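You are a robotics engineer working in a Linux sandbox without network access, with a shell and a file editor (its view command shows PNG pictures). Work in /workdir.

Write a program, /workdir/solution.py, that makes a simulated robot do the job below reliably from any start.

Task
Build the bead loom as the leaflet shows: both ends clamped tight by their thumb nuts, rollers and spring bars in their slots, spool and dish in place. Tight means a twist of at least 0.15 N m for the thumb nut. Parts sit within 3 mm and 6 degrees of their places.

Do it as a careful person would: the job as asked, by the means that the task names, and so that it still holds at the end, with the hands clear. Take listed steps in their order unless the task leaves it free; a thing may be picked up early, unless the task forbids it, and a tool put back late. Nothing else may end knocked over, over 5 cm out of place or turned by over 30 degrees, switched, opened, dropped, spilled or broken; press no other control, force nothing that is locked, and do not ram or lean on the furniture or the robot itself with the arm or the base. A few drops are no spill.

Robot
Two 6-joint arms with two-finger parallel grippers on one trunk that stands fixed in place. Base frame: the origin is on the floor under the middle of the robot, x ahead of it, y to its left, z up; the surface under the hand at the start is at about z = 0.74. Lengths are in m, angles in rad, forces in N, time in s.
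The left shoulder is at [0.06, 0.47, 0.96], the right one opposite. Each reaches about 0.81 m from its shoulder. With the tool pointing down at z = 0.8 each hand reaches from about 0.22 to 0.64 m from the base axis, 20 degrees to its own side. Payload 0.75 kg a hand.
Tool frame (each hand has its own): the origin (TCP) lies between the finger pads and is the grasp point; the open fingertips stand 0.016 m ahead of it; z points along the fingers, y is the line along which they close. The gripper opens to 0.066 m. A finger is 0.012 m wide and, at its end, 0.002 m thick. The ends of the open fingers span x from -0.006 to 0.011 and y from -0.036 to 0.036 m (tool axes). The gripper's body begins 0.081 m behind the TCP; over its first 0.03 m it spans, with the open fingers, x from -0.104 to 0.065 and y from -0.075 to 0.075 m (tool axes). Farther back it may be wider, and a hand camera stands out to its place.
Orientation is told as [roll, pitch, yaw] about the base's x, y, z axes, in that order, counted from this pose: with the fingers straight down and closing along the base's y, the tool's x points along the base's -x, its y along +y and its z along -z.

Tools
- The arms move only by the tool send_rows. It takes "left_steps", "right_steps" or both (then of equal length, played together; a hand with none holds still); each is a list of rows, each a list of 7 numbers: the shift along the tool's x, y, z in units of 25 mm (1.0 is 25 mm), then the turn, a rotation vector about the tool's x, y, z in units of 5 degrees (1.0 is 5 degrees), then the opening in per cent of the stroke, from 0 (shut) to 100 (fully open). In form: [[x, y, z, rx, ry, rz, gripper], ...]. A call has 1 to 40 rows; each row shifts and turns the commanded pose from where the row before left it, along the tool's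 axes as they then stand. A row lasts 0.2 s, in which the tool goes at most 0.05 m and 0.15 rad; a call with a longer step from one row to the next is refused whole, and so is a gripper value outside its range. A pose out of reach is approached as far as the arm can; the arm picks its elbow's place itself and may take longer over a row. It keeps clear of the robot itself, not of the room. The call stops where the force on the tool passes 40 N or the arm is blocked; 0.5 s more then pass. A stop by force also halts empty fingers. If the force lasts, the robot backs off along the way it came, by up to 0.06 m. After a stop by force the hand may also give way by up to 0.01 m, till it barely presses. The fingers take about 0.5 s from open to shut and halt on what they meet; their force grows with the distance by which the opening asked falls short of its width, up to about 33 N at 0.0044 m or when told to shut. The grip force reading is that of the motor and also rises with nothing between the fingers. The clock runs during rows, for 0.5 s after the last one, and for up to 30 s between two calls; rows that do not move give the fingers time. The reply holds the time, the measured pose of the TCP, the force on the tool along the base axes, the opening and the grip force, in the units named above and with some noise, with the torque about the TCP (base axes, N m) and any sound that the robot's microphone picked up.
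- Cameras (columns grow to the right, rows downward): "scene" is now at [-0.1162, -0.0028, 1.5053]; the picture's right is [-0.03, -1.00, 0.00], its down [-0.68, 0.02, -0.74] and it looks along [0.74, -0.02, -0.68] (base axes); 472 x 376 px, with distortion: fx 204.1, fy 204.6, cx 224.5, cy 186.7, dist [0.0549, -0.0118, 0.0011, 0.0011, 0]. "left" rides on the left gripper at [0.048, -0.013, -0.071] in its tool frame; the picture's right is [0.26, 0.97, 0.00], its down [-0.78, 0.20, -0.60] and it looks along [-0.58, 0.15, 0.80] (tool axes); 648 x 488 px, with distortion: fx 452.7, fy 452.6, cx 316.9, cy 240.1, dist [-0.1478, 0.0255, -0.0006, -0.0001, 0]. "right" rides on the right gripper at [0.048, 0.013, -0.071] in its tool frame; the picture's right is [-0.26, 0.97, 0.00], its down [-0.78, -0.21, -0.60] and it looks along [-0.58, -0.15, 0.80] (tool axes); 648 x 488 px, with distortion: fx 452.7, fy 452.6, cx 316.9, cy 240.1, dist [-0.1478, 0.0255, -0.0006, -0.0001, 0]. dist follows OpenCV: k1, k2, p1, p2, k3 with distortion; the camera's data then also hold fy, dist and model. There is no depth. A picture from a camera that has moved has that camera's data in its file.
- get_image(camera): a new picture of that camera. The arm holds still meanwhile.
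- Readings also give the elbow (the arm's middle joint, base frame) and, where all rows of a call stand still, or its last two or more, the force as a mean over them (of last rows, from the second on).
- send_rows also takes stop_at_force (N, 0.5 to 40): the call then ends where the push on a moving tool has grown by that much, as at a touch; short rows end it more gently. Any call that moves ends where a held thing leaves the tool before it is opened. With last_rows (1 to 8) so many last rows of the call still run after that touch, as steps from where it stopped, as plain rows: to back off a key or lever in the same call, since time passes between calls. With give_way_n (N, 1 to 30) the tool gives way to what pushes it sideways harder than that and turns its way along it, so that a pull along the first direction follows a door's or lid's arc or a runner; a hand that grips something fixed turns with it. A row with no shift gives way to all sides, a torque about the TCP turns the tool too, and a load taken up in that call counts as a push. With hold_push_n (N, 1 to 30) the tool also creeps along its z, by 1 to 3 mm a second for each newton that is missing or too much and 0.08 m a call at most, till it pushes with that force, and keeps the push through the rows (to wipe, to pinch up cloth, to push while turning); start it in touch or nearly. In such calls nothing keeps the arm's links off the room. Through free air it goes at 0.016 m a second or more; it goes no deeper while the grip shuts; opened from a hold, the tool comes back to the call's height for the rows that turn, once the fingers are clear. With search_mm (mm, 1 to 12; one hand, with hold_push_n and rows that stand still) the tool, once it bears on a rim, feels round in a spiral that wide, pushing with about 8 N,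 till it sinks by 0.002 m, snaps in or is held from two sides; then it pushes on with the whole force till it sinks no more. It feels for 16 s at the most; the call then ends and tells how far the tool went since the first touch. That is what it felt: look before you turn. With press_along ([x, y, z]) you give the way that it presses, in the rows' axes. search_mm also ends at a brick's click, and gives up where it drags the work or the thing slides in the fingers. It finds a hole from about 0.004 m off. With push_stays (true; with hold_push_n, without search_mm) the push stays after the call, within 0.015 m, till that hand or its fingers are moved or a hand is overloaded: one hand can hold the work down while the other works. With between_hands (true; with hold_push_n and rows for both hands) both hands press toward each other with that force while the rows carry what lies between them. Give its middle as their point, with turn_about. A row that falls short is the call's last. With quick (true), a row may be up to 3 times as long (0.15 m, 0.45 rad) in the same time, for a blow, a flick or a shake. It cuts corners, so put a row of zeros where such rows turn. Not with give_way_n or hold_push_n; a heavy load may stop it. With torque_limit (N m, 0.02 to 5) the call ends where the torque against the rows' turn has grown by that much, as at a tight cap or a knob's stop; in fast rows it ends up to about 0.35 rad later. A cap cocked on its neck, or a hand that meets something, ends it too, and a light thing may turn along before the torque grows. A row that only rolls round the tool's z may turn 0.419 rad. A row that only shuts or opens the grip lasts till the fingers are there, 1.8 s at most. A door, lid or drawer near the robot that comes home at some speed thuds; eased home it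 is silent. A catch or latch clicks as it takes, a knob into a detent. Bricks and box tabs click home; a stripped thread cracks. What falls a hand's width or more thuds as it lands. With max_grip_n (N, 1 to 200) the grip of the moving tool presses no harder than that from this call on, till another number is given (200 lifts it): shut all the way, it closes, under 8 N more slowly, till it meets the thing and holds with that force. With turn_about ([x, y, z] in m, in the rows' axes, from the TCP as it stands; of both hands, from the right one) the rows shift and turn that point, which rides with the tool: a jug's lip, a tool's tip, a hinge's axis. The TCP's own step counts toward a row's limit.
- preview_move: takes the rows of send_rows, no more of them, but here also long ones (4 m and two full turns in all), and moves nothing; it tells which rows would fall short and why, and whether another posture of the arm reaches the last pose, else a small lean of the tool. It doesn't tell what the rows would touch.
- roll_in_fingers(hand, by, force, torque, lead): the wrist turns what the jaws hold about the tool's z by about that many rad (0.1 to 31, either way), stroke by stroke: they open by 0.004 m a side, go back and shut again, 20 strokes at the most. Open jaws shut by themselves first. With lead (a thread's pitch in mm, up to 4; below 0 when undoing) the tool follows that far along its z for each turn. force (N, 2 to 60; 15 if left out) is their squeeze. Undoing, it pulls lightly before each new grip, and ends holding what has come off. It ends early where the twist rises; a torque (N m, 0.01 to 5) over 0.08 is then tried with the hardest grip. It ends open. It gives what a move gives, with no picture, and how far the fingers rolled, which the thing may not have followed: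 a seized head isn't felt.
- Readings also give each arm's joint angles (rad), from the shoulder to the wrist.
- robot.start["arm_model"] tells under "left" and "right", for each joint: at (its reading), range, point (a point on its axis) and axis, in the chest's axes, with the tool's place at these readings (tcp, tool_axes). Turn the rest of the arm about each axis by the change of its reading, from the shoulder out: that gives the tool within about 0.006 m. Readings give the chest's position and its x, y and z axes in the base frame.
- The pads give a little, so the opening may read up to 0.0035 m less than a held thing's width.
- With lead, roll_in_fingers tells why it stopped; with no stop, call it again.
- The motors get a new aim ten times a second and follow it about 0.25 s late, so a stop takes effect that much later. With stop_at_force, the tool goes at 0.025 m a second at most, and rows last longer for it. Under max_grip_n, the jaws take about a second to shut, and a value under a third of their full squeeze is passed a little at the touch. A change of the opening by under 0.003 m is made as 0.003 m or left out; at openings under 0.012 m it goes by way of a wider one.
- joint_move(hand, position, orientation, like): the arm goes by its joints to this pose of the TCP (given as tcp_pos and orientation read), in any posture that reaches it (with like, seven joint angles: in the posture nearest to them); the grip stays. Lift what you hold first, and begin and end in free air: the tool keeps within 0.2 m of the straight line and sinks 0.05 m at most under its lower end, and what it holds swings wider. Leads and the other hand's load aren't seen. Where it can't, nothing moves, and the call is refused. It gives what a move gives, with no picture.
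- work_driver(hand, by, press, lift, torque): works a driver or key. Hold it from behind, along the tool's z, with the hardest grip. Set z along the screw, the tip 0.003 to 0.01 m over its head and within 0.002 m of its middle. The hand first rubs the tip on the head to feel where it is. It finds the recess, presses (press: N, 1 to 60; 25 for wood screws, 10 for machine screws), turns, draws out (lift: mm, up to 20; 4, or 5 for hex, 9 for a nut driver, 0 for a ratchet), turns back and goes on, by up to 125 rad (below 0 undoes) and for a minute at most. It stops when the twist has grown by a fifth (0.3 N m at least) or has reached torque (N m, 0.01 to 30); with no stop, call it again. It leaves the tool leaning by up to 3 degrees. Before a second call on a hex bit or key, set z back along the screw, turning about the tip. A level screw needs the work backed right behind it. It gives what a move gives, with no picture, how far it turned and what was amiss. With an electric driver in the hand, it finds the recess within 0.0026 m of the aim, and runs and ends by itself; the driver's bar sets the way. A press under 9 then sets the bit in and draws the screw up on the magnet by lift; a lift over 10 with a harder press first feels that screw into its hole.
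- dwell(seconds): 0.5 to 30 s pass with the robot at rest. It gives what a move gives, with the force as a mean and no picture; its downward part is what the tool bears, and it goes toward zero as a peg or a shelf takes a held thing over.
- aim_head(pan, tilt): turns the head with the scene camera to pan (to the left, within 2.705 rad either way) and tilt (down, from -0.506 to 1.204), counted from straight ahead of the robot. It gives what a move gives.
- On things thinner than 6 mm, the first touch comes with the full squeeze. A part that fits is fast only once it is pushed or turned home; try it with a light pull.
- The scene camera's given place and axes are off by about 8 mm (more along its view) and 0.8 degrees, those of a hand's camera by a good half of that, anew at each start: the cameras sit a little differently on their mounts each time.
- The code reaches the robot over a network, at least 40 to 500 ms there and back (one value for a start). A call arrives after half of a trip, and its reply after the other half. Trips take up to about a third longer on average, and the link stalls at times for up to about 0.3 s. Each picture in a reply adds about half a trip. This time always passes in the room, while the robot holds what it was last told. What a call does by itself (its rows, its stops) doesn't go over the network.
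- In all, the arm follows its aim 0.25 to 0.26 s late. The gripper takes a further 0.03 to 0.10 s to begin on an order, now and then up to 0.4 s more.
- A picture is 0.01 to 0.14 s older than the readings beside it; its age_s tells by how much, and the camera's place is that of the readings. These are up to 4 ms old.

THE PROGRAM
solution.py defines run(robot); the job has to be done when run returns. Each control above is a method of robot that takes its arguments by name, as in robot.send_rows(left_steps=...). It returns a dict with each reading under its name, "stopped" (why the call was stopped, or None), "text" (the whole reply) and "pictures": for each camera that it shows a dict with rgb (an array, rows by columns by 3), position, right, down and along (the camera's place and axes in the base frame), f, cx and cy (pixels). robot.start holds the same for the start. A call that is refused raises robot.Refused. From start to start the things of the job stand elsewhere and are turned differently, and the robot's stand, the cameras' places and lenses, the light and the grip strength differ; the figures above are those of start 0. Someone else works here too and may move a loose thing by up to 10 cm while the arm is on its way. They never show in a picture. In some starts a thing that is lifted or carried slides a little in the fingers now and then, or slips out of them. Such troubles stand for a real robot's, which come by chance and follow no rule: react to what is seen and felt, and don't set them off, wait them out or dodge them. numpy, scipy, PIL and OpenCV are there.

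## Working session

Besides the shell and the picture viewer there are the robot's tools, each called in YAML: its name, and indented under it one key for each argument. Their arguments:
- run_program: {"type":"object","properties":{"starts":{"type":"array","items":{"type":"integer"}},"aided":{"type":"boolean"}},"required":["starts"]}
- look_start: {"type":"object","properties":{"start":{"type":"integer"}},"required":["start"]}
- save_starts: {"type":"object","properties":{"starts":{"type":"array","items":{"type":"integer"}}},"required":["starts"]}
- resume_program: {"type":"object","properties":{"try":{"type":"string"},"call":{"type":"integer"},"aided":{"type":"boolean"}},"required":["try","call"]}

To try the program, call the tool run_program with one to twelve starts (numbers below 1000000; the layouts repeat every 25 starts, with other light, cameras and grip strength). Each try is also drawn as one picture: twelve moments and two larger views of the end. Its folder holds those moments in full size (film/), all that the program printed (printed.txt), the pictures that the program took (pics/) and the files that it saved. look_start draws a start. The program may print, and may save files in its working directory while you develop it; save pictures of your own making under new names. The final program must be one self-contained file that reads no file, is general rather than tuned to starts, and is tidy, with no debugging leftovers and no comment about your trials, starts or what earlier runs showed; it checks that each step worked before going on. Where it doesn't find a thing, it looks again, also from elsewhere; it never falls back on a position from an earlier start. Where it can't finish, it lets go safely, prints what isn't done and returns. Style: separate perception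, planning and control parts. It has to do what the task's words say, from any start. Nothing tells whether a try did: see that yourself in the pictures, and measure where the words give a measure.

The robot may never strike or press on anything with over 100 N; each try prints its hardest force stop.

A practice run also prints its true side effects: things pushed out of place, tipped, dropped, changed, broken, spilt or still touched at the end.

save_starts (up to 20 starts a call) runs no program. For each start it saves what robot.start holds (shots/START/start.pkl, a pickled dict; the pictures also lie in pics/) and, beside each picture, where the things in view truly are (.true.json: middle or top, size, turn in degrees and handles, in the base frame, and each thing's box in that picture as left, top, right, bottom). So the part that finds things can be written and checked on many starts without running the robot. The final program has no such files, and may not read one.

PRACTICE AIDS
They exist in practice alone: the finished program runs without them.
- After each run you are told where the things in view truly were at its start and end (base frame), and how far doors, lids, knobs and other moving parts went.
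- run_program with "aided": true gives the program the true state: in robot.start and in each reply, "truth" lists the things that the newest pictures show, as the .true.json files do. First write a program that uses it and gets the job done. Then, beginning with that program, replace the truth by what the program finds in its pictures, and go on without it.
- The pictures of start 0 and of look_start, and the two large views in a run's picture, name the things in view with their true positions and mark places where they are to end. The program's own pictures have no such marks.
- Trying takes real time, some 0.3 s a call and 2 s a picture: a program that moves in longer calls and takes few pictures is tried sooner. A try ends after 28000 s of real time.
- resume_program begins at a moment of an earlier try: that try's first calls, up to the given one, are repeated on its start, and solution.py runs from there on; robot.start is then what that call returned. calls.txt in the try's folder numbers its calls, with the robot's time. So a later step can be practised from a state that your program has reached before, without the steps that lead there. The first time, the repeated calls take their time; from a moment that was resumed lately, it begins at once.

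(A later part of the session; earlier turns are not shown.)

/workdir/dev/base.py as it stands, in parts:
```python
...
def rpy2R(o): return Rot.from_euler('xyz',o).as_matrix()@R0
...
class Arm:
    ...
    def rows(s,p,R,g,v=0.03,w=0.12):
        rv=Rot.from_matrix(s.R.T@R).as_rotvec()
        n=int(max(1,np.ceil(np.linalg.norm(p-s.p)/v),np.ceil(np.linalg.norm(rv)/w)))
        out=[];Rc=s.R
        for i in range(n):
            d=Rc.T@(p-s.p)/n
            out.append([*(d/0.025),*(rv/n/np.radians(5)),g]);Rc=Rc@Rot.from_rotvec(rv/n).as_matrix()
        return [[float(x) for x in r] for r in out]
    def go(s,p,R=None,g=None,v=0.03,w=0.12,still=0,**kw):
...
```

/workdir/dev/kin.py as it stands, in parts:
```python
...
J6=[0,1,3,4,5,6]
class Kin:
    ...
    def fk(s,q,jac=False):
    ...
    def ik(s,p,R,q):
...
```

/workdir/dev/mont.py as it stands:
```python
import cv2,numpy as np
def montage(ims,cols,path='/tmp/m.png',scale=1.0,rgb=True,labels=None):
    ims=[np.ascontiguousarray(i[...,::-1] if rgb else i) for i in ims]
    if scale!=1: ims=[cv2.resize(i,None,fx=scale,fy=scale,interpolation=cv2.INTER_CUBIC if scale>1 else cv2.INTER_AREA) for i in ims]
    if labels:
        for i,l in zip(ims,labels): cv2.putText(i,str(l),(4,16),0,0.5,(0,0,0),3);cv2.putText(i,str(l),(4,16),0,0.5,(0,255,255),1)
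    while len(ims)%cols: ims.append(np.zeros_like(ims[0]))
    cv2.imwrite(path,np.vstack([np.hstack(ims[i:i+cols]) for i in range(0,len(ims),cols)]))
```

View /tmp/m.png

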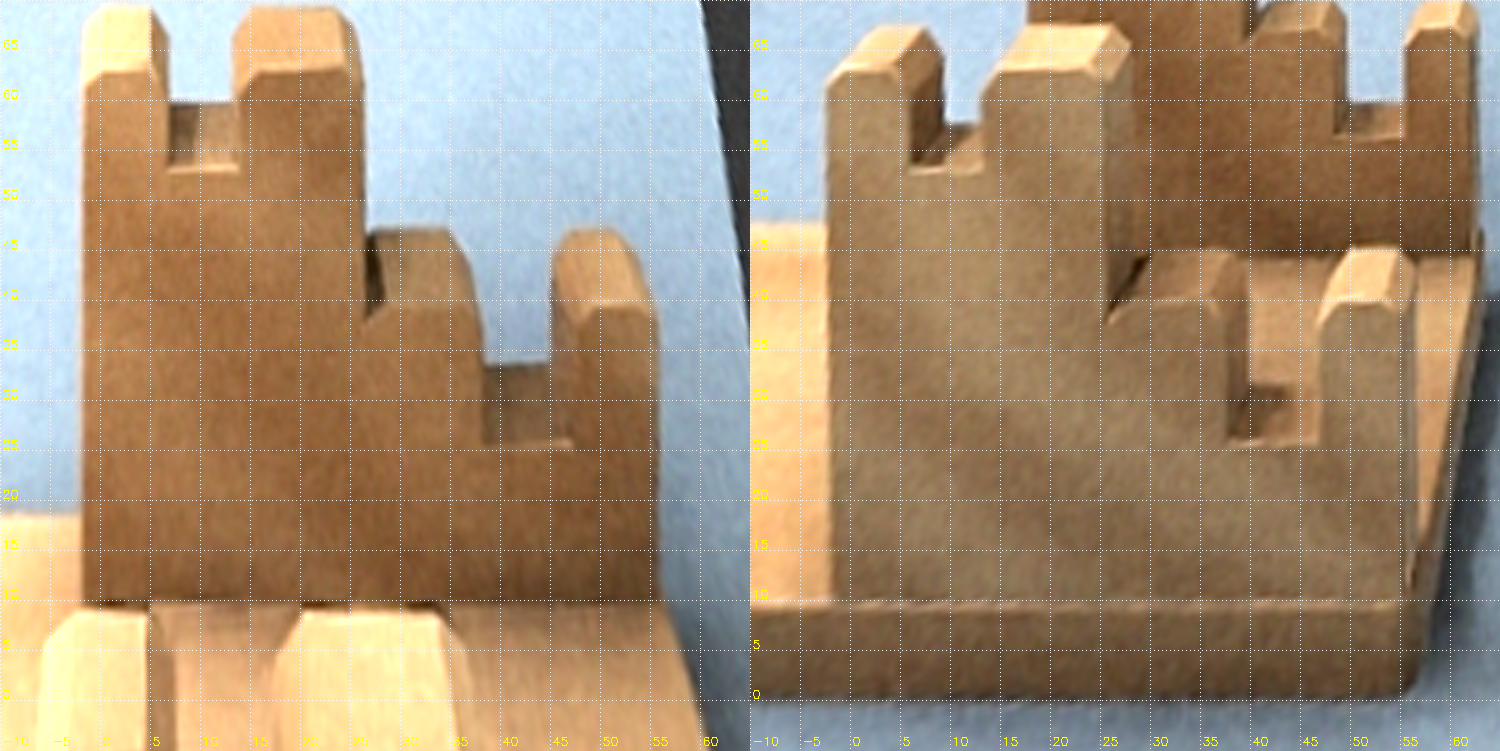

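```bash
cd /workdir; cat > dev/geo.py <<'EOF'
import numpy as np, cv2
from scipy.spatial import ConvexHull
from scipy.spatial.transform import Rotation
MM=1e-3
def pose(R=None,t=(0,0,0)):
    T=np.eye(4)
    if R is not None: T[:3,:3]=R
    T[:3,3]=t
    return T
def rot(v): return cv2.Rodrigues(np.asarray(v,float))[0]
def rotvec(R): return Rotation.from_matrix(R[:3,:3]).as_rotvec()
def inv(T): return pose(T[:3,:3].T,-T[:3,:3].T@T[:3,3])
def apply(T,X): return np.asarray(X,float)@T[:3,:3].T+T[:3,3]
def unit(v): return v/np.linalg.norm(v,axis=-1,keepdims=True)
def flat(x,y,z,yaw): return pose(rot([0,0,yaw]),(x,y,z))
class Shape:
    def __init__(s,step):
        s.step=step;s.rows=[];s.cyls=[];s.hulls=[];s.planes=[]
    def edge(s,a,b,n1,n2,n=None,margin=0.8):
        a,b=np.array(a,float),np.array(b,float);L=np.linalg.norm(b-a)
        n=n or max(1,int(L/s.step+.5))
        for f in (np.arange(n)+.5)/n:
            s.rows.append(np.r_[(a+f*(b-a))*MM,(b-a)/L,n1,n2])
    def ring(s,c,r,z,n1,n2,n=None):
        n=n or max(12,int(2*np.pi*r/s.step))
        for a in (np.arange(n)+.5)*2*np.pi/n:
            e=np.array([np.cos(a),np.sin(a),0]);k=np.array([0,0,1.])
            s.rows.append(np.r_[(np.array([c[0],c[1],z])+r*e)*MM,np.cross(k,e),n1[0]*e+n1[1]*k,n2[0]*e+n2[1]*k])
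    def solid(s,pts):
        pts=np.array(pts,float)*MM;h=ConvexHull(pts);s.hulls.append(pts[h.vertices])
        s.planes.append(np.unique(np.round(h.equations,6),axis=0))
    def box(s,x,y,z): s.solid([(a,b,c) for a in x for b in y for c in z])
    def cyl(s,c,r,z0,z1,n=None,edges=True):
        a=np.arange(16)*np.pi/8
        s.solid([(c[0]+r*np.cos(t),c[1]+r*np.sin(t),z) for t in a for z in(z0,z1)])
        if edges:
            n=n or max(1,int((z1-z0)/s.step+.5))
            for f in (np.arange(n)+.5)/n: s.cyls.append(np.array([c[0],c[1],z0+f*(z1-z0),r])*MM)
    def done(s):
        s.rows=np.array(s.rows).reshape(-1,12);s.cyls=np.array(s.cyls).reshape(-1,4);return s
    def contour(s,eye):
        P,Tn,n1,n2=np.split(s.rows,4,axis=1);v=unit(eye-P)
        keep=np.maximum((v*n1).sum(1),(v*n2).sum(1))>0.02
        C=s.cyls;d=eye[:2]-C[:,:2];az=np.arctan2(d[:,1],d[:,0]);half=np.arccos(np.minimum(1,C[:,3]/np.linalg.norm(d,axis=1)))
        Q=[np.c_[C[:,0]+C[:,3]*np.cos(az+k*half),C[:,1]+C[:,3]*np.sin(az+k*half),C[:,2]] for k in(1,-1)]
        P=np.vstack([P]+Q);Tn=np.vstack([Tn,np.tile([0,0,1.],(2*len(C),1))]);keep=np.r_[keep,half>0,half>0]
        return P,Tn,keep&~s.hides(P,eye)
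    def hides(s,P,eye,shrink=0.0002):
        out=np.zeros(len(P),bool)
        for pl in s.planes:
            a=P@pl[:,:3].T+pl[:,3]+shrink;b=eye@pl[:,:3].T+pl[:,3]+shrink
            with np.errstate(all='ignore'): t=a/(a-b)
            enter=np.where((a>0)&(b<=0),t,0).max(1);leave=np.where((a<=0)&(b>0),t,1).min(1)
            out|=(enter<leave)&~((a>0)&(b>0)).any(1)
        return out
class View:
    def __init__(s,pic):
        K=np.array([[pic['f'],0,pic['cx']],[0,pic['fy'],pic['cy']],[0,0,1]]);h,w=pic['rgb'].shape[:2]
        s.f=pic['f'];s.size=(w+60,h+44);s.c=np.array([pic['cx']+30,pic['cy']+22])
        K2=np.array([[s.f,0,s.c[0]],[0,s.f,s.c[1]],[0,0,1]])
        mx,my=cv2.initUndistortRectifyMap(K,np.array(pic['dist']),None,K2,s.size,cv2.CV_32FC1)
        s.rgb=cv2.remap(pic['rgb'],mx,my,cv2.INTER_CUBIC,borderMode=cv2.BORDER_REPLICATE)
        s.ok=(mx>1)&(mx<w-2)&(my>1)&(my<h-2)
        u,_,v=np.linalg.svd(np.array([pic['right'],pic['down'],pic['along']]).T)
        s.read=pose(u@v,pic['position'])
        s.img=cv2.GaussianBlur(s.rgb.astype(np.float32),(0,0),0.6)
        dark=(cv2.GaussianBlur(s.rgb,(0,0),2).max(2)<58).astype(np.uint8)
        dark=cv2.morphologyEx(dark,cv2.MORPH_OPEN,np.ones((17,17),np.uint8))
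        s.ok&=cv2.dilate(dark,np.ones((13,13),np.uint8))==0
    def px(s,X): return s.f*X[...,:2]/X[...,2:]+s.c
    def lines(s,T,P,Tn):
        X=apply(T,P);uv=s.px(X);d=s.px(X+1e-4*Tn@T[:3,:3].T)-uv;d=unit(d+1e-12)
        return X,uv,np.c_[-d[:,1],d[:,0]]
    def inside(s,uv):
        i=np.round(uv).astype(int);ok=(i>=0).all(1)&(i<s.size).all(1);ok[ok]=s.ok[i[ok,1],i[ok,0]];return ok
    def search(s,uv,n,reach):
        k=np.arange(-reach-2,reach+2.01,0.5);tn=np.c_[n[:,1],-n[:,0]];prof=0
        for a in(-1.5,0,1.5):
            g=((uv+a*tn)[:,None]+k[None,:,None]*n[:,None]).astype(np.float32)
            prof=prof+cv2.remap(s.img,g[...,0],g[...,1],cv2.INTER_LINEAR)/3
        d=(prof[:,2:]-prof[:,:-2]);lum=d.mean(2,keepdims=True)
        m=np.sqrt((lum**2).sum(2)+2*((d-lum)**2).sum(2));k=k[1:-1]
        m=cv2.GaussianBlur(m,(5,1),1.0)
        peak=(m[:,1:-1]>=m[:,:-2])&(m[:,1:-1]>m[:,2:]);kk=k[1:-1]
        sc=np.where(peak,np.sqrt(m[:,1:-1])*np.exp(-.5*(kk/(.7*reach))**2),0);j=sc.argmax(1)+1;i=np.arange(len(uv))
        a,b,c=m[i,j-1],m[i,j],m[i,j+1]
        off=k[j]+0.25*(a-c)/np.minimum(a-2*b+c,-1e-6)
        return off,np.where(sc.max(1)>0,b,0)
def fit(v,shape,T,reaches=(12,8,5,3,2,2),prior=None):
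    T=T.copy()
    for reach in reaches:
        P,Tn,keep=shape.contour(inv(T)[:3,3]);P,Tn=P[keep],Tn[keep]
        X,uv,n=v.lines(T,P,Tn);ok=v.inside(uv)&(X[:,2]>0.02);P,uv,n=P[ok],uv[ok],n[ok]
        off,st=v.search(uv,n,reach);tg=uv+off[:,None]*n;w0=np.clip((st-2)/6,0,1)
        for it in range(4):
            X=apply(T,P);r=((tg-v.px(X))*n).sum(1);w=w0/(1+(r/(.25*reach))**2)**2
            g=np.c_[n*v.f/X[:,2:],-(n*X[:,:2]).sum(1)*v.f/X[:,2]**2];J=np.c_[g,np.cross(X-T[:3,3],g)]
            H=J.T@(J*w[:,None])+np.diag([1e4]*3+[300]*3);d=np.linalg.solve(H,J.T@(w*r))
            T=pose(rot(d[3:])@T[:3,:3],T[:3,3]+d[:3])
    return T,(w0*(np.abs(r)<1)).mean()
def draw(v,shape,T,scale=2,im=None):
    if im is None: im=cv2.resize(v.rgb,None,fx=scale,fy=scale,interpolation=cv2.INTER_CUBIC)
    P,Tn,keep=shape.contour(inv(T)[:3,3]);X,uv,n=v.lines(T,P[keep],Tn[keep])
    for (u,nn,o) in zip((uv+.5)*scale-.5,n,v.inside(uv)):
        t=np.array([nn[1],-nn[0]])*1.2*scale
        if np.abs(u).max()<5000: cv2.line(im,tuple(np.int32((u-t)*16)),tuple(np.int32((u+t)*16)),(0,255,0) if o else (255,0,0),1,cv2.LINE_AA,4)
    return im
def bundle(views,Ts,make,par,free,iters=3):
    from scipy.optimize import least_squares
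    par=dict(par);Ts=list(Ts)
    for it in range(iters):
        sh=make(par);dsh=[make({**par,k:par[k]+.01}) for k in free];data=[]
        for i,v in enumerate(views):
            Ts[i],_=fit(v,sh,Ts[i],(3,2));T=Ts[i];eye=inv(T)[:3,3]
            P,Tn,keep=sh.contour(eye);X,uv,n=v.lines(T,P,Tn);keep&=v.inside(uv)
            dP=np.array([(d.contour(eye)[0]-P)[keep]/.01 for d in dsh]);P,uv,n=P[keep],uv[keep],n[keep]
            off,st=v.search(uv,n,3);data.append((P,dP,uv+off[:,None]*n,n,np.sqrt(np.clip((st-2)/6,0,1))))
        def res(x):
            o=[x[:len(free)]*.3]
            for i,(P,dP,tg,n,w) in enumerate(data):
                c=x[len(free)+6*i:][:6];T=pose(rot(c[3:]*.01)@Ts[i][:3,:3],Ts[i][:3,3]+c[:3]*MM)
                o+=[w*((tg-views[i].px(apply(T,P+np.tensordot(x[:len(free)],dP,1))))*n).sum(1),c*.05]
            return np.concatenate(o)
        r=least_squares(res,np.zeros(len(free)+6*len(views)),loss='cauchy',f_scale=.5,max_nfev=25)
        for k,d in zip(free,r.x): par[k]+=d
        for i in range(len(views)):
            c=r.x[len(free)+6*i:][:6];Ts[i]=pose(rot(c[3:]*.01)@Ts[i][:3,:3],Ts[i][:3,3]+c[:3]*MM)
    print({k:round(float(x),2) for k,x in par.items()},'med',np.median(np.abs(r.fun)))
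    return par,Ts
X_,Y_,Z_=np.eye(3)
def slab(s,hx,hy,z0,z1,r,nx,ny):
    s.box((-hx,hx),(-hy,hy),(z0,z1))
    for k in(1,-1):
        for z,n in((z1,Z_),(z0,-Z_)):
            s.edge((-hx+r,k*hy,z),(hx-r,k*hy,z),k*Y_,n,nx);s.edge((k*hx,-hy+r,z),(k*hx,hy-r,z),k*X_,n,ny)
END=dict(hx=56,hy=29,tf=10,h1=-38.7,h2=20.5,rh=3.3,x0=-2,tc=8,H=63,s0=6.5,s1=13.5,sz=53,x1=26,L=40,r0=38.3,r1=47.2,rz=25.7,x2=56,c=2,yo=29)
def make_end(p):
    g=type('o',(),p);s=Shape(3.0);slab(s,g.hx,g.hy,0,g.tf,3,34,17)
    for h in(g.h1,g.h2): s.ring((h,0),g.rh,g.tf-1,(-1,0),(0,1),12)
    c=g.c
    prof=[(g.x0,g.tf),(g.x0,g.H-c),(g.x0+c,g.H),(g.s0-c,g.H),(g.s0,g.H-c),(g.s0,g.sz),(g.s1,g.sz),(g.s1,g.H-c),(g.s1+c,g.H),(g.x1-c,g.H),(g.x1,g.H-c),(g.x1,g.L-c),(g.x1+c,g.L),(g.r0-c,g.L),(g.r0,g.L-c),(g.r0,g.rz),(g.r1,g.rz),(g.r1,g.L-c),(g.r1+c,g.L),(g.x2-c,g.L),(g.x2,g.L-c),(g.x2,g.tf)]
    cnt=[16,1,2,1,3,2,3,1,3,1,7,1,3,1,4,3,4,1,2,1,9]
    prof=np.array(prof);d=unit(np.diff(prof,axis=0));N=np.c_[-d[:,1],0*d[:,0],d[:,0]]
    for k in(1,-1):
        ys=(k*g.yo,k*(g.yo-g.tc))
        for y,ny in zip(ys,(k*Y_,-k*Y_)):
            for a,b,n,m in zip(prof,prof[1:],N,cnt): s.edge((a[0],y,a[1]),(b[0],y,b[1]),n,ny,m)
        for a,n1,n2 in zip(prof[1:],N,N[1:]): s.edge((a[0],ys[0],a[1]),(a[0],ys[1],a[1]),n1,n2,2)
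        s.edge((g.x0,ys[1],g.tf),(g.x2,ys[1],g.tf),-k*Y_,-k*Y_,18)
        for i0,i1 in((1,4),(5,6),(7,10),(11,14),(15,16),(17,20)):
            pp=list(prof[i0:i1+1])+[(prof[i0][0],g.tf-1),(prof[i1][0],g.tf-1)]
            s.solid([(x,y,z) for x,z in pp for y in ys])
    return s.done()
BOARD=dict(hx=168,hy=60,t=16,sx=62,sh=42,sr=3,dx=121,dh=26,dr=3,py=30,ph=46,pr=3,ry=-27,rr=26,rz=11)
def make_board(p):
    g=type('o',(),p);s=Shape(5.0);slab(s,g.hx,g.hy,0,g.t,8,60,22)
    for c,r,h,n in[((g.sx,0),g.sr,g.sh,8),((-g.sx,0),g.sr,g.sh,8),((g.dx,0),g.dr,g.dh,3),((-g.dx,0),g.dr,g.dh,3),((0,g.py),g.pr,g.ph,9)]:
        s.cyl(c,r,g.t,h-1,n);s.ring(c,r-.6,h,(0,1),(0,1),10);s.ring(c,r,g.t,(1,0),(1,0),10)
    s.ring((0,g.ry),g.rr,g.t,(0,1),(-1,0),36)
    return s.done()
EOF
python3 - <<'EOF'
import sys;sys.path.insert(0,'dev')
from mont import *;import pickle,time
from geo import *
np.set_printoptions(precision=2,suppress=True,linewidth=150)
log=pickle.load(open('runs/005_start3/log.pkl','rb'))
V=[View(l['pic']) for l in log]
def multi(v,sh,T0,n=40):
    rng=np.random.default_rng(0);best=(T0,-1)
    for k in range(n):
        T=pose(rot(rng.normal(0,.03,3))@T0[:3,:3],T0[:3,3]+rng.normal(0,.005,3)+[0,0,.008]) if k%3 or k<10 else pose(rot(rng.normal(0,.03,3))@best[0][:3,:3],best[0][:3,3]+rng.normal(0,.002,3))
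        r=fit(v,sh,T,(16,12,8,5,3,2))
        if r[1]>best[1]: best=r
    return best
W=flat(.406,.262,.74,np.radians(76));sh=make_end(END);Ts=[]
for v in V[:9]:
    T,q=multi(v,sh,inv(v.read)@W,20);Ts.append(T);print(round(q,2),end=' ')
par,Ts=bundle(V[:9],Ts,make_end,END,[k for k in END if k not in('hx',)])
sh=make_end(par)
montage([draw(V[i],sh,Ts[i])[160:880,320:1120] for i in(1,3,5,7)],2)
pickle.dump(Ts,open('/tmp/Tend.pkl','wb'))
W=flat(.467,.02,.74,np.radians(28));sh=make_board(BOARD);Ts=[];ims=[]
for v in V[12:19]:
    T,q=multi(v,sh,inv(v.read)@W,30);Ts.append(T);print(round(q,2),end=' ');ims.append(draw(v,sh,T,1))
montage(ims[:6],3,'/tmp/m2.png');pickle.dump(Ts,open('/tmp/Tb.pkl','wb'))
EOF
```

```text
0.72 0.76 0.75 0.75 0.75 0.78 0.74 0.7 0.67 {'hx': 56.0, 'hy': 28.94, 'tf': 9.33, 'h1': -38.7, 'h2': 20.5, 'rh': 3.3, 'x0': -1.74, 'tc': 7.63, 'H': 62.67, 's0': 6.72, 's1': 13.59, 'sz': 52.63, 'x1': 26.02, 'L': 39.46, 'r0': 37.74, 'r1': 46.68, 'rz': 25.48, 'x2': 55.09, 'c': 1.9, 'yo': 28.76} med 0.18349714780154366
0.63 0.51 0.52 0.69 0.48 0.63 0.68 
```

View /tmp/m.png

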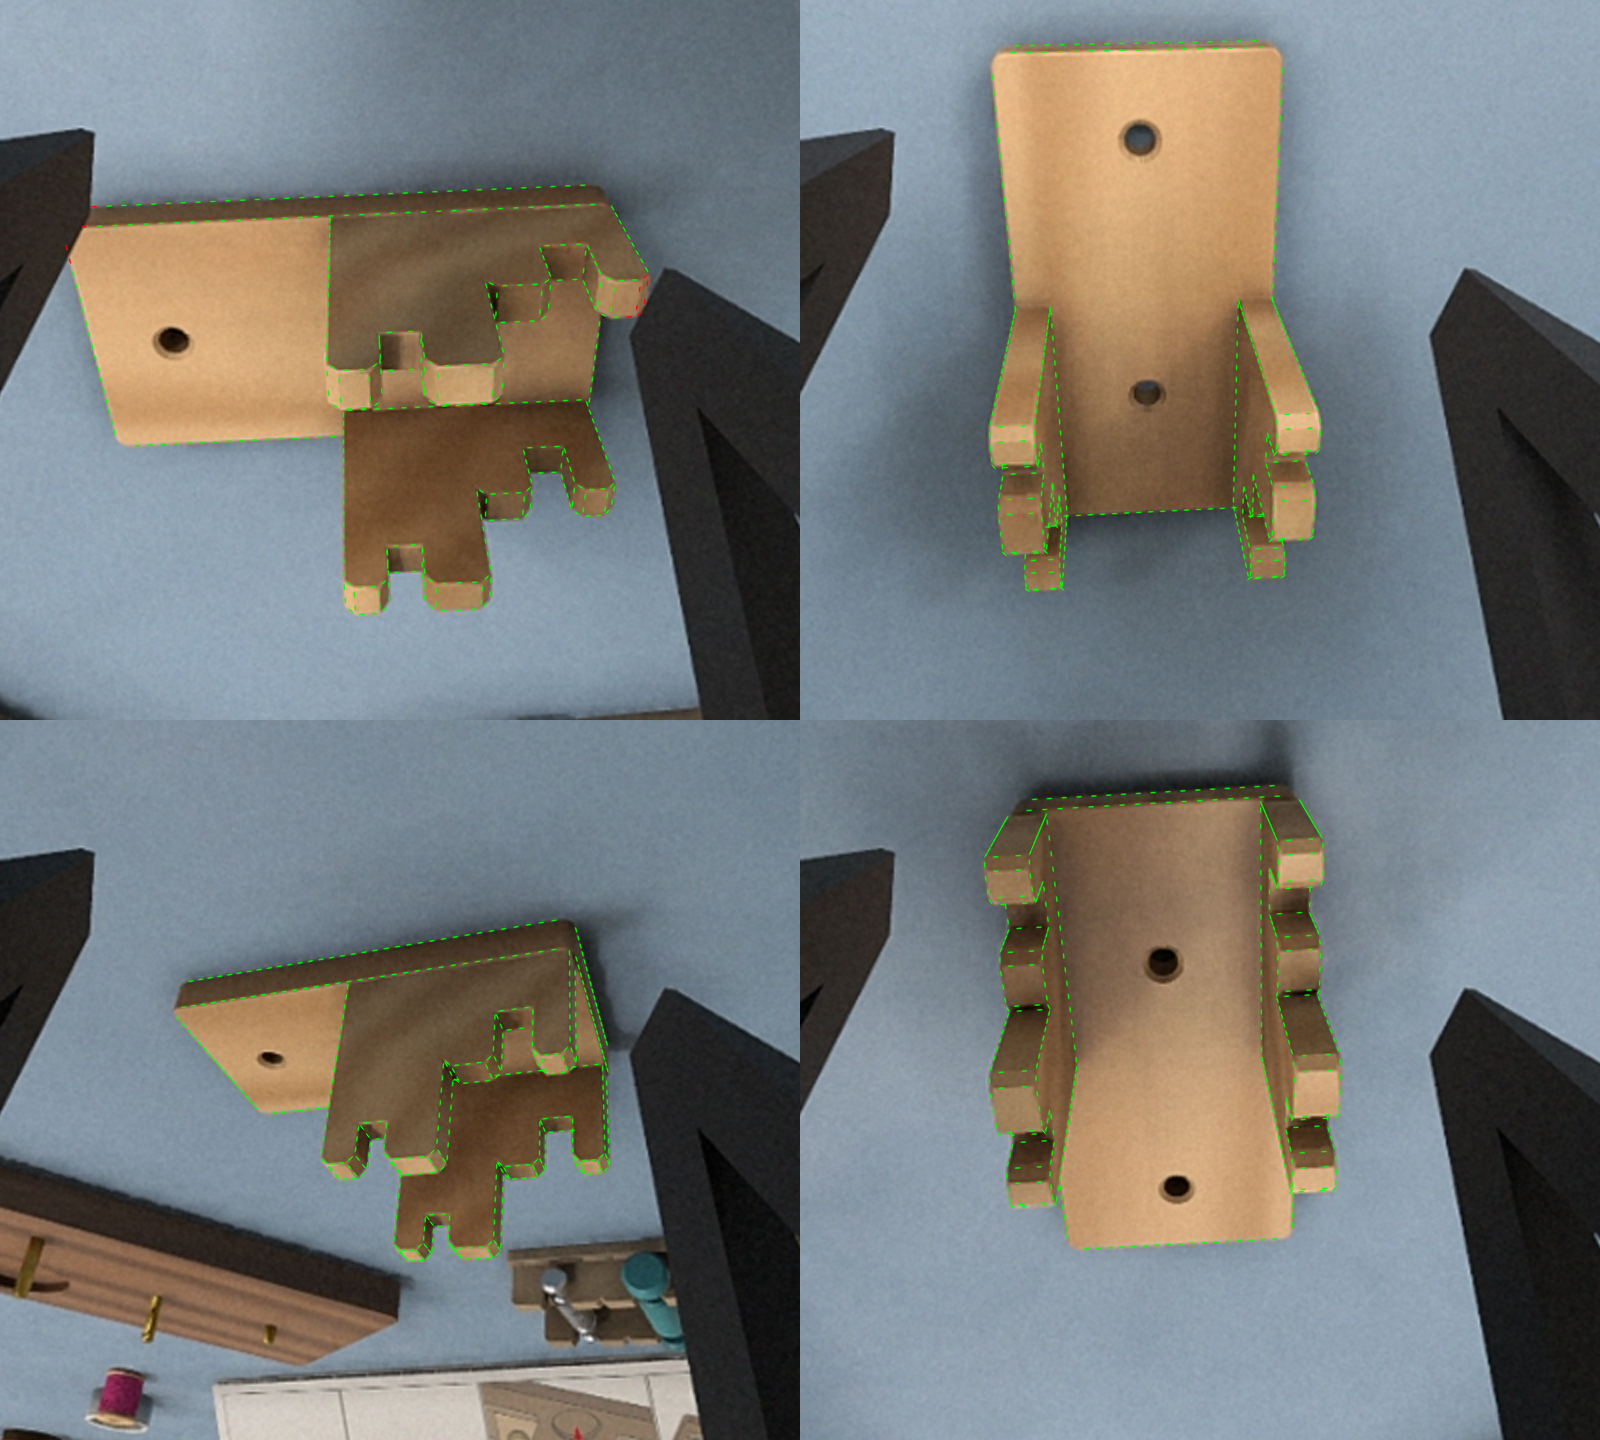

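View /tmp/m2.png

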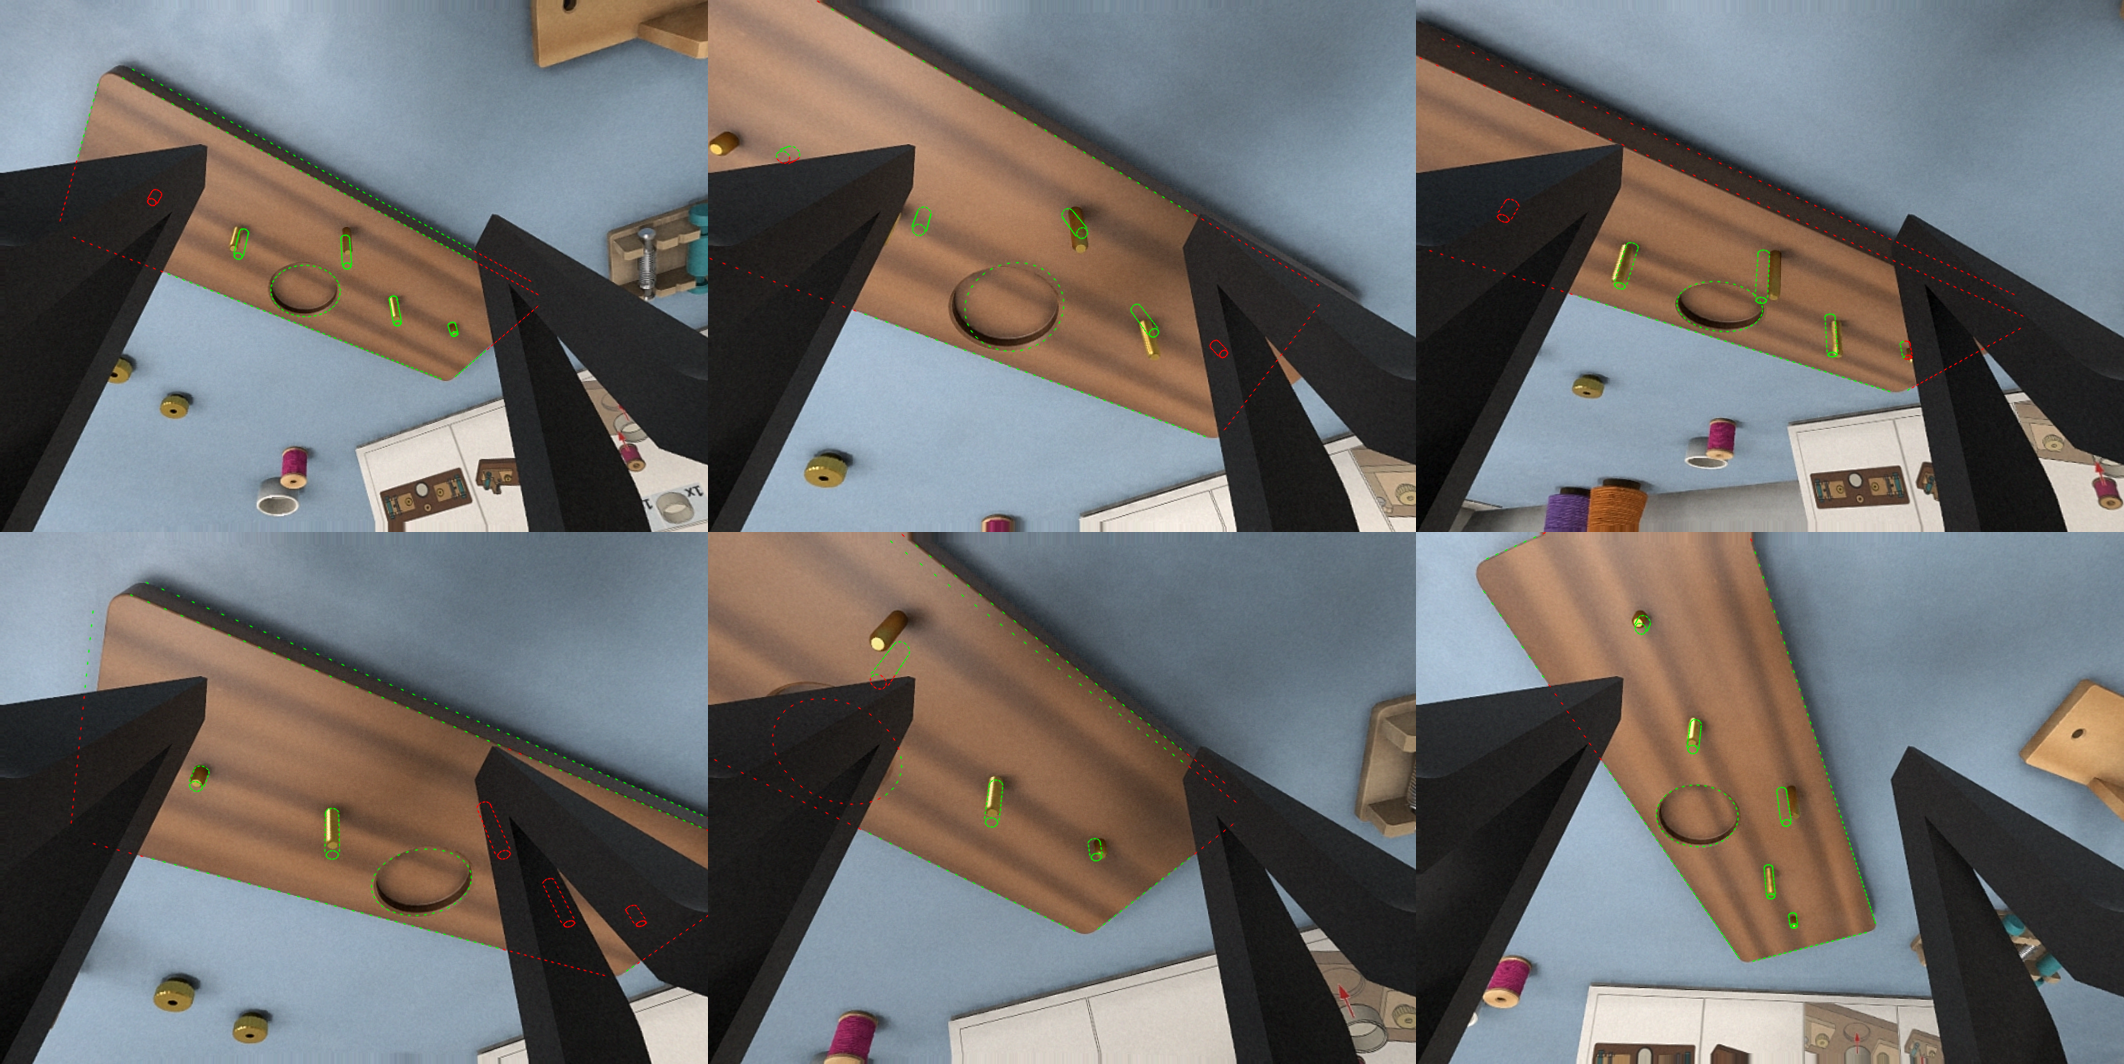

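```bash
cd /workdir; python3 - <<'EOF'
import re
s=open('dev/geo.py').read()
s=s.replace("s.box((-hx,hx),(-hy,hy),(z0,z1))","s.box((-hx,hx),(-hy,hy),(z0,z1-1.2))")
s=s.replace("for h in(g.h1,g.h2): s.ring((h,0),g.rh,g.tf-1,(-1,0),(0,1),12)","for h in(g.h1,g.h2): s.ring((h,0),g.rh,g.tf-1,(-1,0),(0,1),16)")
open('dev/geo.py','w').write(s)
EOF
python3 - <<'EOF'
import sys;sys.path.insert(0,'dev')
from mont import *;import pickle,time
from geo import *
from scipy.optimize import least_squares
np.set_printoptions(precision=2,suppress=True,linewidth=150)
log=pickle.load(open('runs/005_start3/log.pkl','rb'))
V=[View(l['pic']) for l in log]
Ts=pickle.load(open('/tmp/Tend.pkl','rb'))
par,Ts=bundle(V[:9],Ts,make_end,END,[k for k in END if k not in('hx',)])
pickle.dump(Ts,open('/tmp/Tend.pkl','wb'))
Tb=pickle.load(open('/tmp/Tb.pkl','rb'))
obs=[dict(pb=(346,231),pt=(347,259),s0b=(237,229),s0t=(233,249),s1b=(393,298),s1t=(396,316),d1b=(453,326),r=(303,289)),
dict(d0t=(8,148),d0b=(22,140),pb=(368,215),pt=(373,248),s1b=(436,326),s1t=(445,356),r=(298,303)),
dict(s0b=(212,245),s0t=(204,279),pb=(359,254),pt=(359,298),s1b=(419,320),s1t=(421,353),r=(302,303)),
dict(d0b=(201,239),d0t=(197,250),s0b=(331,281),s0t=(332,314),r=(423,348)),
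dict(pb=(189,86),pt=(171,112),s1b=(287,249),s1t=(284,280),d1b=(390,317),d1t=(392,326)),
dict(d0t=(225,88),s0b=(278,189),s0t=(277,210),pb=(374,259),pt=(378,287),s1b=(353,336),s1t=(355,359),d1b=(377,385),r=(282,282))]
# points on the top outline: (axis, sign, u, v)
ln=[[(1,1,130,80),(1,1,470,252),(1,-1,170,274),(1,-1,440,379),(0,-1,97,90),(0,-1,80,150),(0,1,460,373),(0,1,490,350)],
[(1,1,112,2),(1,1,488,215),(1,-1,150,312),(1,-1,500,435)],
[(1,1,2,57),(1,1,475,263),(1,-1,160,295),(1,-1,475,391)],
[(1,1,140,65),(1,1,700,304),(1,-1,150,326),(1,-1,500,417),(0,-1,107,80),(0,-1,98,150)],
[(1,1,222,2),(1,1,480,228),(1,-1,155,300),(1,-1,368,399),(0,1,392,397),(0,1,485,322)],
[(1,1,335,10),(1,1,457,385),(1,-1,65,52),(1,-1,322,420),(0,1,345,428),(0,1,450,401)]]
names=['sx','sh','dx','dh','py','ph','ry','t']
def pts(x):
    sx,sh,dx,dh,py,ph,ry,t=x;t=16
    return dict(pb=(0,py,t),pt=(0,py,ph),s0b=(-sx,0,t),s0t=(-sx,0,sh),s1b=(sx,0,t),s1t=(sx,0,sh),d0b=(-dx,0,t),d0t=(-dx,0,dh),d1b=(dx,0,t),d1t=(dx,0,dh),r=(0,ry,t))
W=flat(.467,.02,.74,np.radians(28));T0=[inv(v.read)@W for v in V[12:18]]
def TT(x,i):
    c=x[8+6*i:][:6];return pose(rot(c[3:]*.01)@T0[i][:3,:3],T0[i][:3,3]+c[:3]*MM)
def res(x):
    M=pts(x[:8]);o=[]
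    for i,ob in enumerate(obs):
        T=TT(x,i);v=V[12+i];o.append((v.px(apply(T,np.array([M[k] for k in ob])*MM))-np.array(list(ob.values()))).ravel())
        Ti=inv(T)
        for ax,sg,u,w in ln[i]:
            d=Ti[:3,:3]@np.r_[(np.array([u,w])-v.c)/v.f,1];P=Ti[:3,3]+d*(0.016-Ti[2,3])/d[2];o.append([(P[ax]*1000-sg*(168,60)[ax])*2])
    return np.concatenate(o)
r=least_squares(res,np.r_[[BOARD[k] for k in names],np.zeros(36)],loss='soft_l1');print(dict(zip(names,r.x.round(1))),np.abs(r.fun).max())
B={**BOARD,**dict(zip(names[:7],r.x[:7]))};Tb=[TT(r.x,i) for i in range(6)]
par,Tb=bundle(V[12:18],Tb,make_board,B,[k for k in B if k not in('hx','hy','rz')],4)
sh=make_board(par);pickle.dump(Tb,open('/tmp/Tb.pkl','wb'))
montage([draw(V[12+i],sh,Tb[i],3)[380:1180,450:1450] for i in(1,2,3,4)],2,scale=0.8)
for i in range(6):
    E=inv(V[12+i].read)@W@inv(Tb[i]);print(np.degrees(rotvec(E)),E[:3,3]*1000)
EOF
```

```text
{'hx': 56.0, 'hy': 28.94, 'tf': 9.37, 'h1': -38.1, 'h2': 22.05, 'rh': 3.21, 'x0': -1.74, 'tc': 7.63, 'H': 62.68, 's0': 6.71, 's1': 13.59, 'sz': 52.64, 'x1': 26.02, 'L': 39.47, 'r0': 37.74, 'r1': 46.68, 'rz': 25.49, 'x2': 55.09, 'c': 1.9, 'yo': 28.76} med 0.18146390033209467
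{'sx': np.float64(63.9), 'sh': np.float64(37.2), 'dx': np.float64(124.2), 'dh': np.float64(24.2), 'py': np.float64(35.2), 'ph': np.float64(42.9), 'ry': np.float64(-24.1), 't': np.float64(26.4)} 8.16255727727875
{'hx': 168.0, 'hy': 60.0, 't': 17.78, 'sx': 64.16, 'sh': 39.76, 'sr': 2.58, 'dx': 124.27, 'dh': 26.16, 'dr': 2.78, 'py': 36.21, 'ph': 43.09, 'pr': 2.9, 'ry': -24.66, 'rr': 25.59, 'rz': 11.0} med 0.1369036631468883
[ 0.11  2.67 -0.2 ] [ 0.56 -2.35 -4.27]
[ 0.31  2.48 -0.1 ] [ 0.89 -1.93 -4.5 ]
[0.34 1.49 0.24] [ 1.25 -3.8  -4.74]
[ 0.26  2.63 -0.02] [ 0.56 -2.24 -4.65]
[ 0.28  2.68 -0.26] [-0.18 -1.78 -4.79]
[-1.53  2.63 -0.59] [-1.22 -1.94 -2.19]
```

View /tmp/m.png

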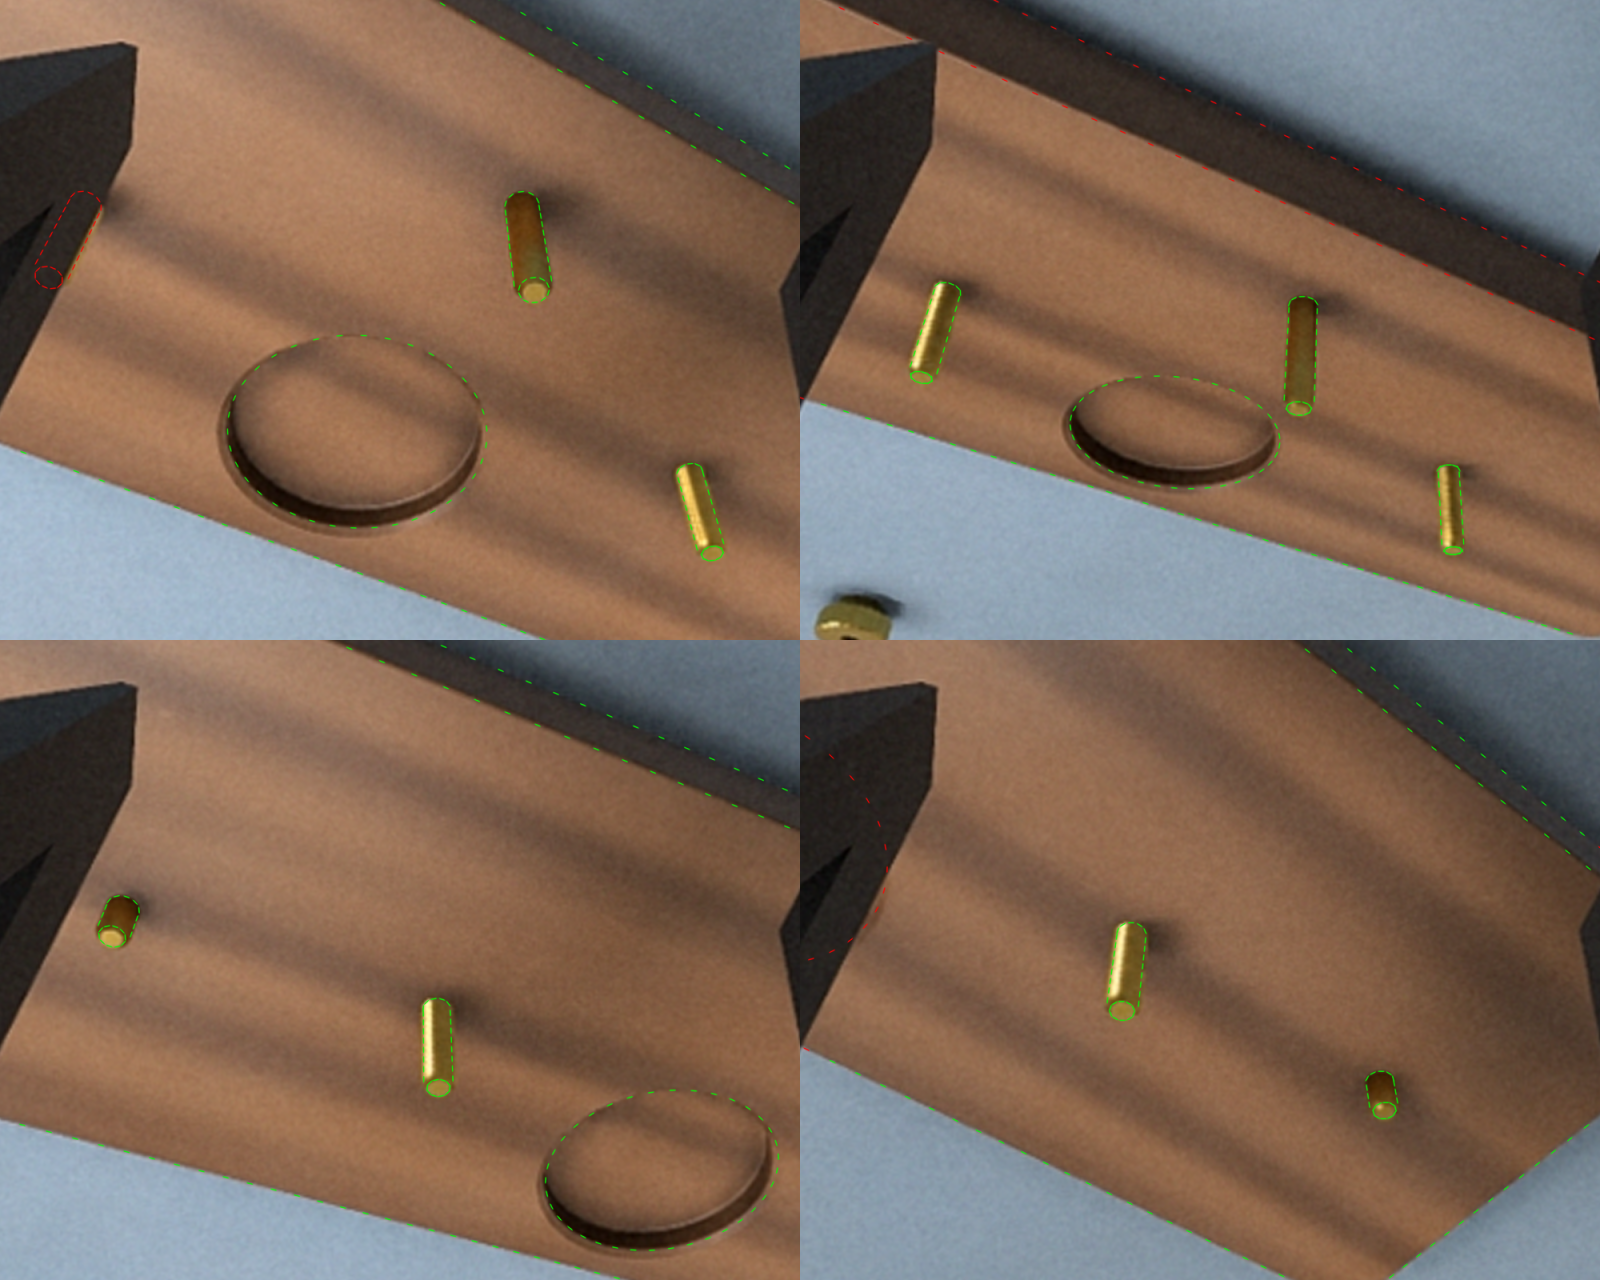

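```bash
cd /workdir && sed -i "s/^BOARD=.*/BOARD=dict(hx=168,hy=60,t=20,sx=64,sh=42,sr=2.7,dx=124,dh=28.5,dr=2.85,py=36,ph=45.5,pr=2.9,ry=-24.3,rr=25.6,rz=14)/; s/^END=.*/END=dict(hx=56,hy=28.95,tf=9.5,h1=-38,h2=22,rh=3.2,x0=-1.75,tc=7.65,H=62.7,s0=6.65,s1=13.5,sz=52.65,x1=26,L=39.5,r0=37.7,r1=46.6,rz=25.5,x2=55.1,c=1.9,yo=28.8)/" dev/geo.py && cat > dev/e3.py <<'EOF'
def run(robot):
    h='left';a=Arm(robot,h);k=Kin(robot.start['arm_model'][h]);log=[]
    Arm(robot,'right').go([0.3,-0.4,1.05])
    r=robot.preview_move(left_steps=[[0,0,0,0,0,0,100]]);print(r)
    r=robot.preview_move(left_steps=[[-20,0,0,0,0,0,100]]);print(r)
    p=np.array([0.37,0.15,0.88]);R=rpy2R([0,0,0])
    r=robot.joint_move(hand=h,position=list(p),orientation=[0,0,0]);print(r['text'])
    a.p=p;a.R=R;a.r=r
    q0,_=k.ik(p,R,np.array(r[h+'_joint angles'])[J6])
    def goq(q,tag,pic=False,**kw):
        p,R=k.fk(q);rows=a.rows(p,R,100,0.02,0.1)
        a.r=robot.send_rows(left_steps=rows+[[0,0,0,0,0,0,100]]*(2 if pic else 0));a.p=p;a.R=R
        e=dict(tag=tag,q=q.copy(),read={x:v for x,v in a.r.items() if x not in('pictures',)})
        if pic: e['pic']=robot.get_image(camera=h)['pictures'][h]
        log.append(e)
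    goq(q0,'0',True)
    for j in range(6):
        step=[0.004,0.005,0.005,0.015,0.012,0.015][j]
        seq=list(range(1,7))+list(range(5,-7,-1))+list(range(-5,1))
        for i,n in enumerate(seq):
            q=q0.copy();q[j]+=n*step;goq(q,f'j{j}',i in(5,11,17,23))
    r=robot.dwell(seconds=2);print(r['text'])
    rng=np.random.default_rng(1);n=0;q=q0
    while n<26:
        t=np.array([0.478,0.11+rng.uniform(-.06,.12),0.76]);d=rng.uniform(.2,.3)
        R=rpy2R([rng.normal(0,.12),rng.normal(0,.15),rng.uniform(-2.6,1.2)])
        p=t-R@(np.array([.048,-.013,-.071])+d*np.array([-.58,.15,.8]))
        q2,ok=k.ik(p,R,q0)
        if not ok or p[2]<0.845 or q2[2]<0.4 or abs(q2[5]-q[5])>2.5 or p[0]>0.57: continue
        q=q2;goq(q,'rand',True);n+=1
    pickle.dump((robot.start['arm_model'],log),open('log.pkl','wb'))
EOF
cat dev/base.py dev/kin.py dev/e3.py > solution.py
```

```text
(no output)
```

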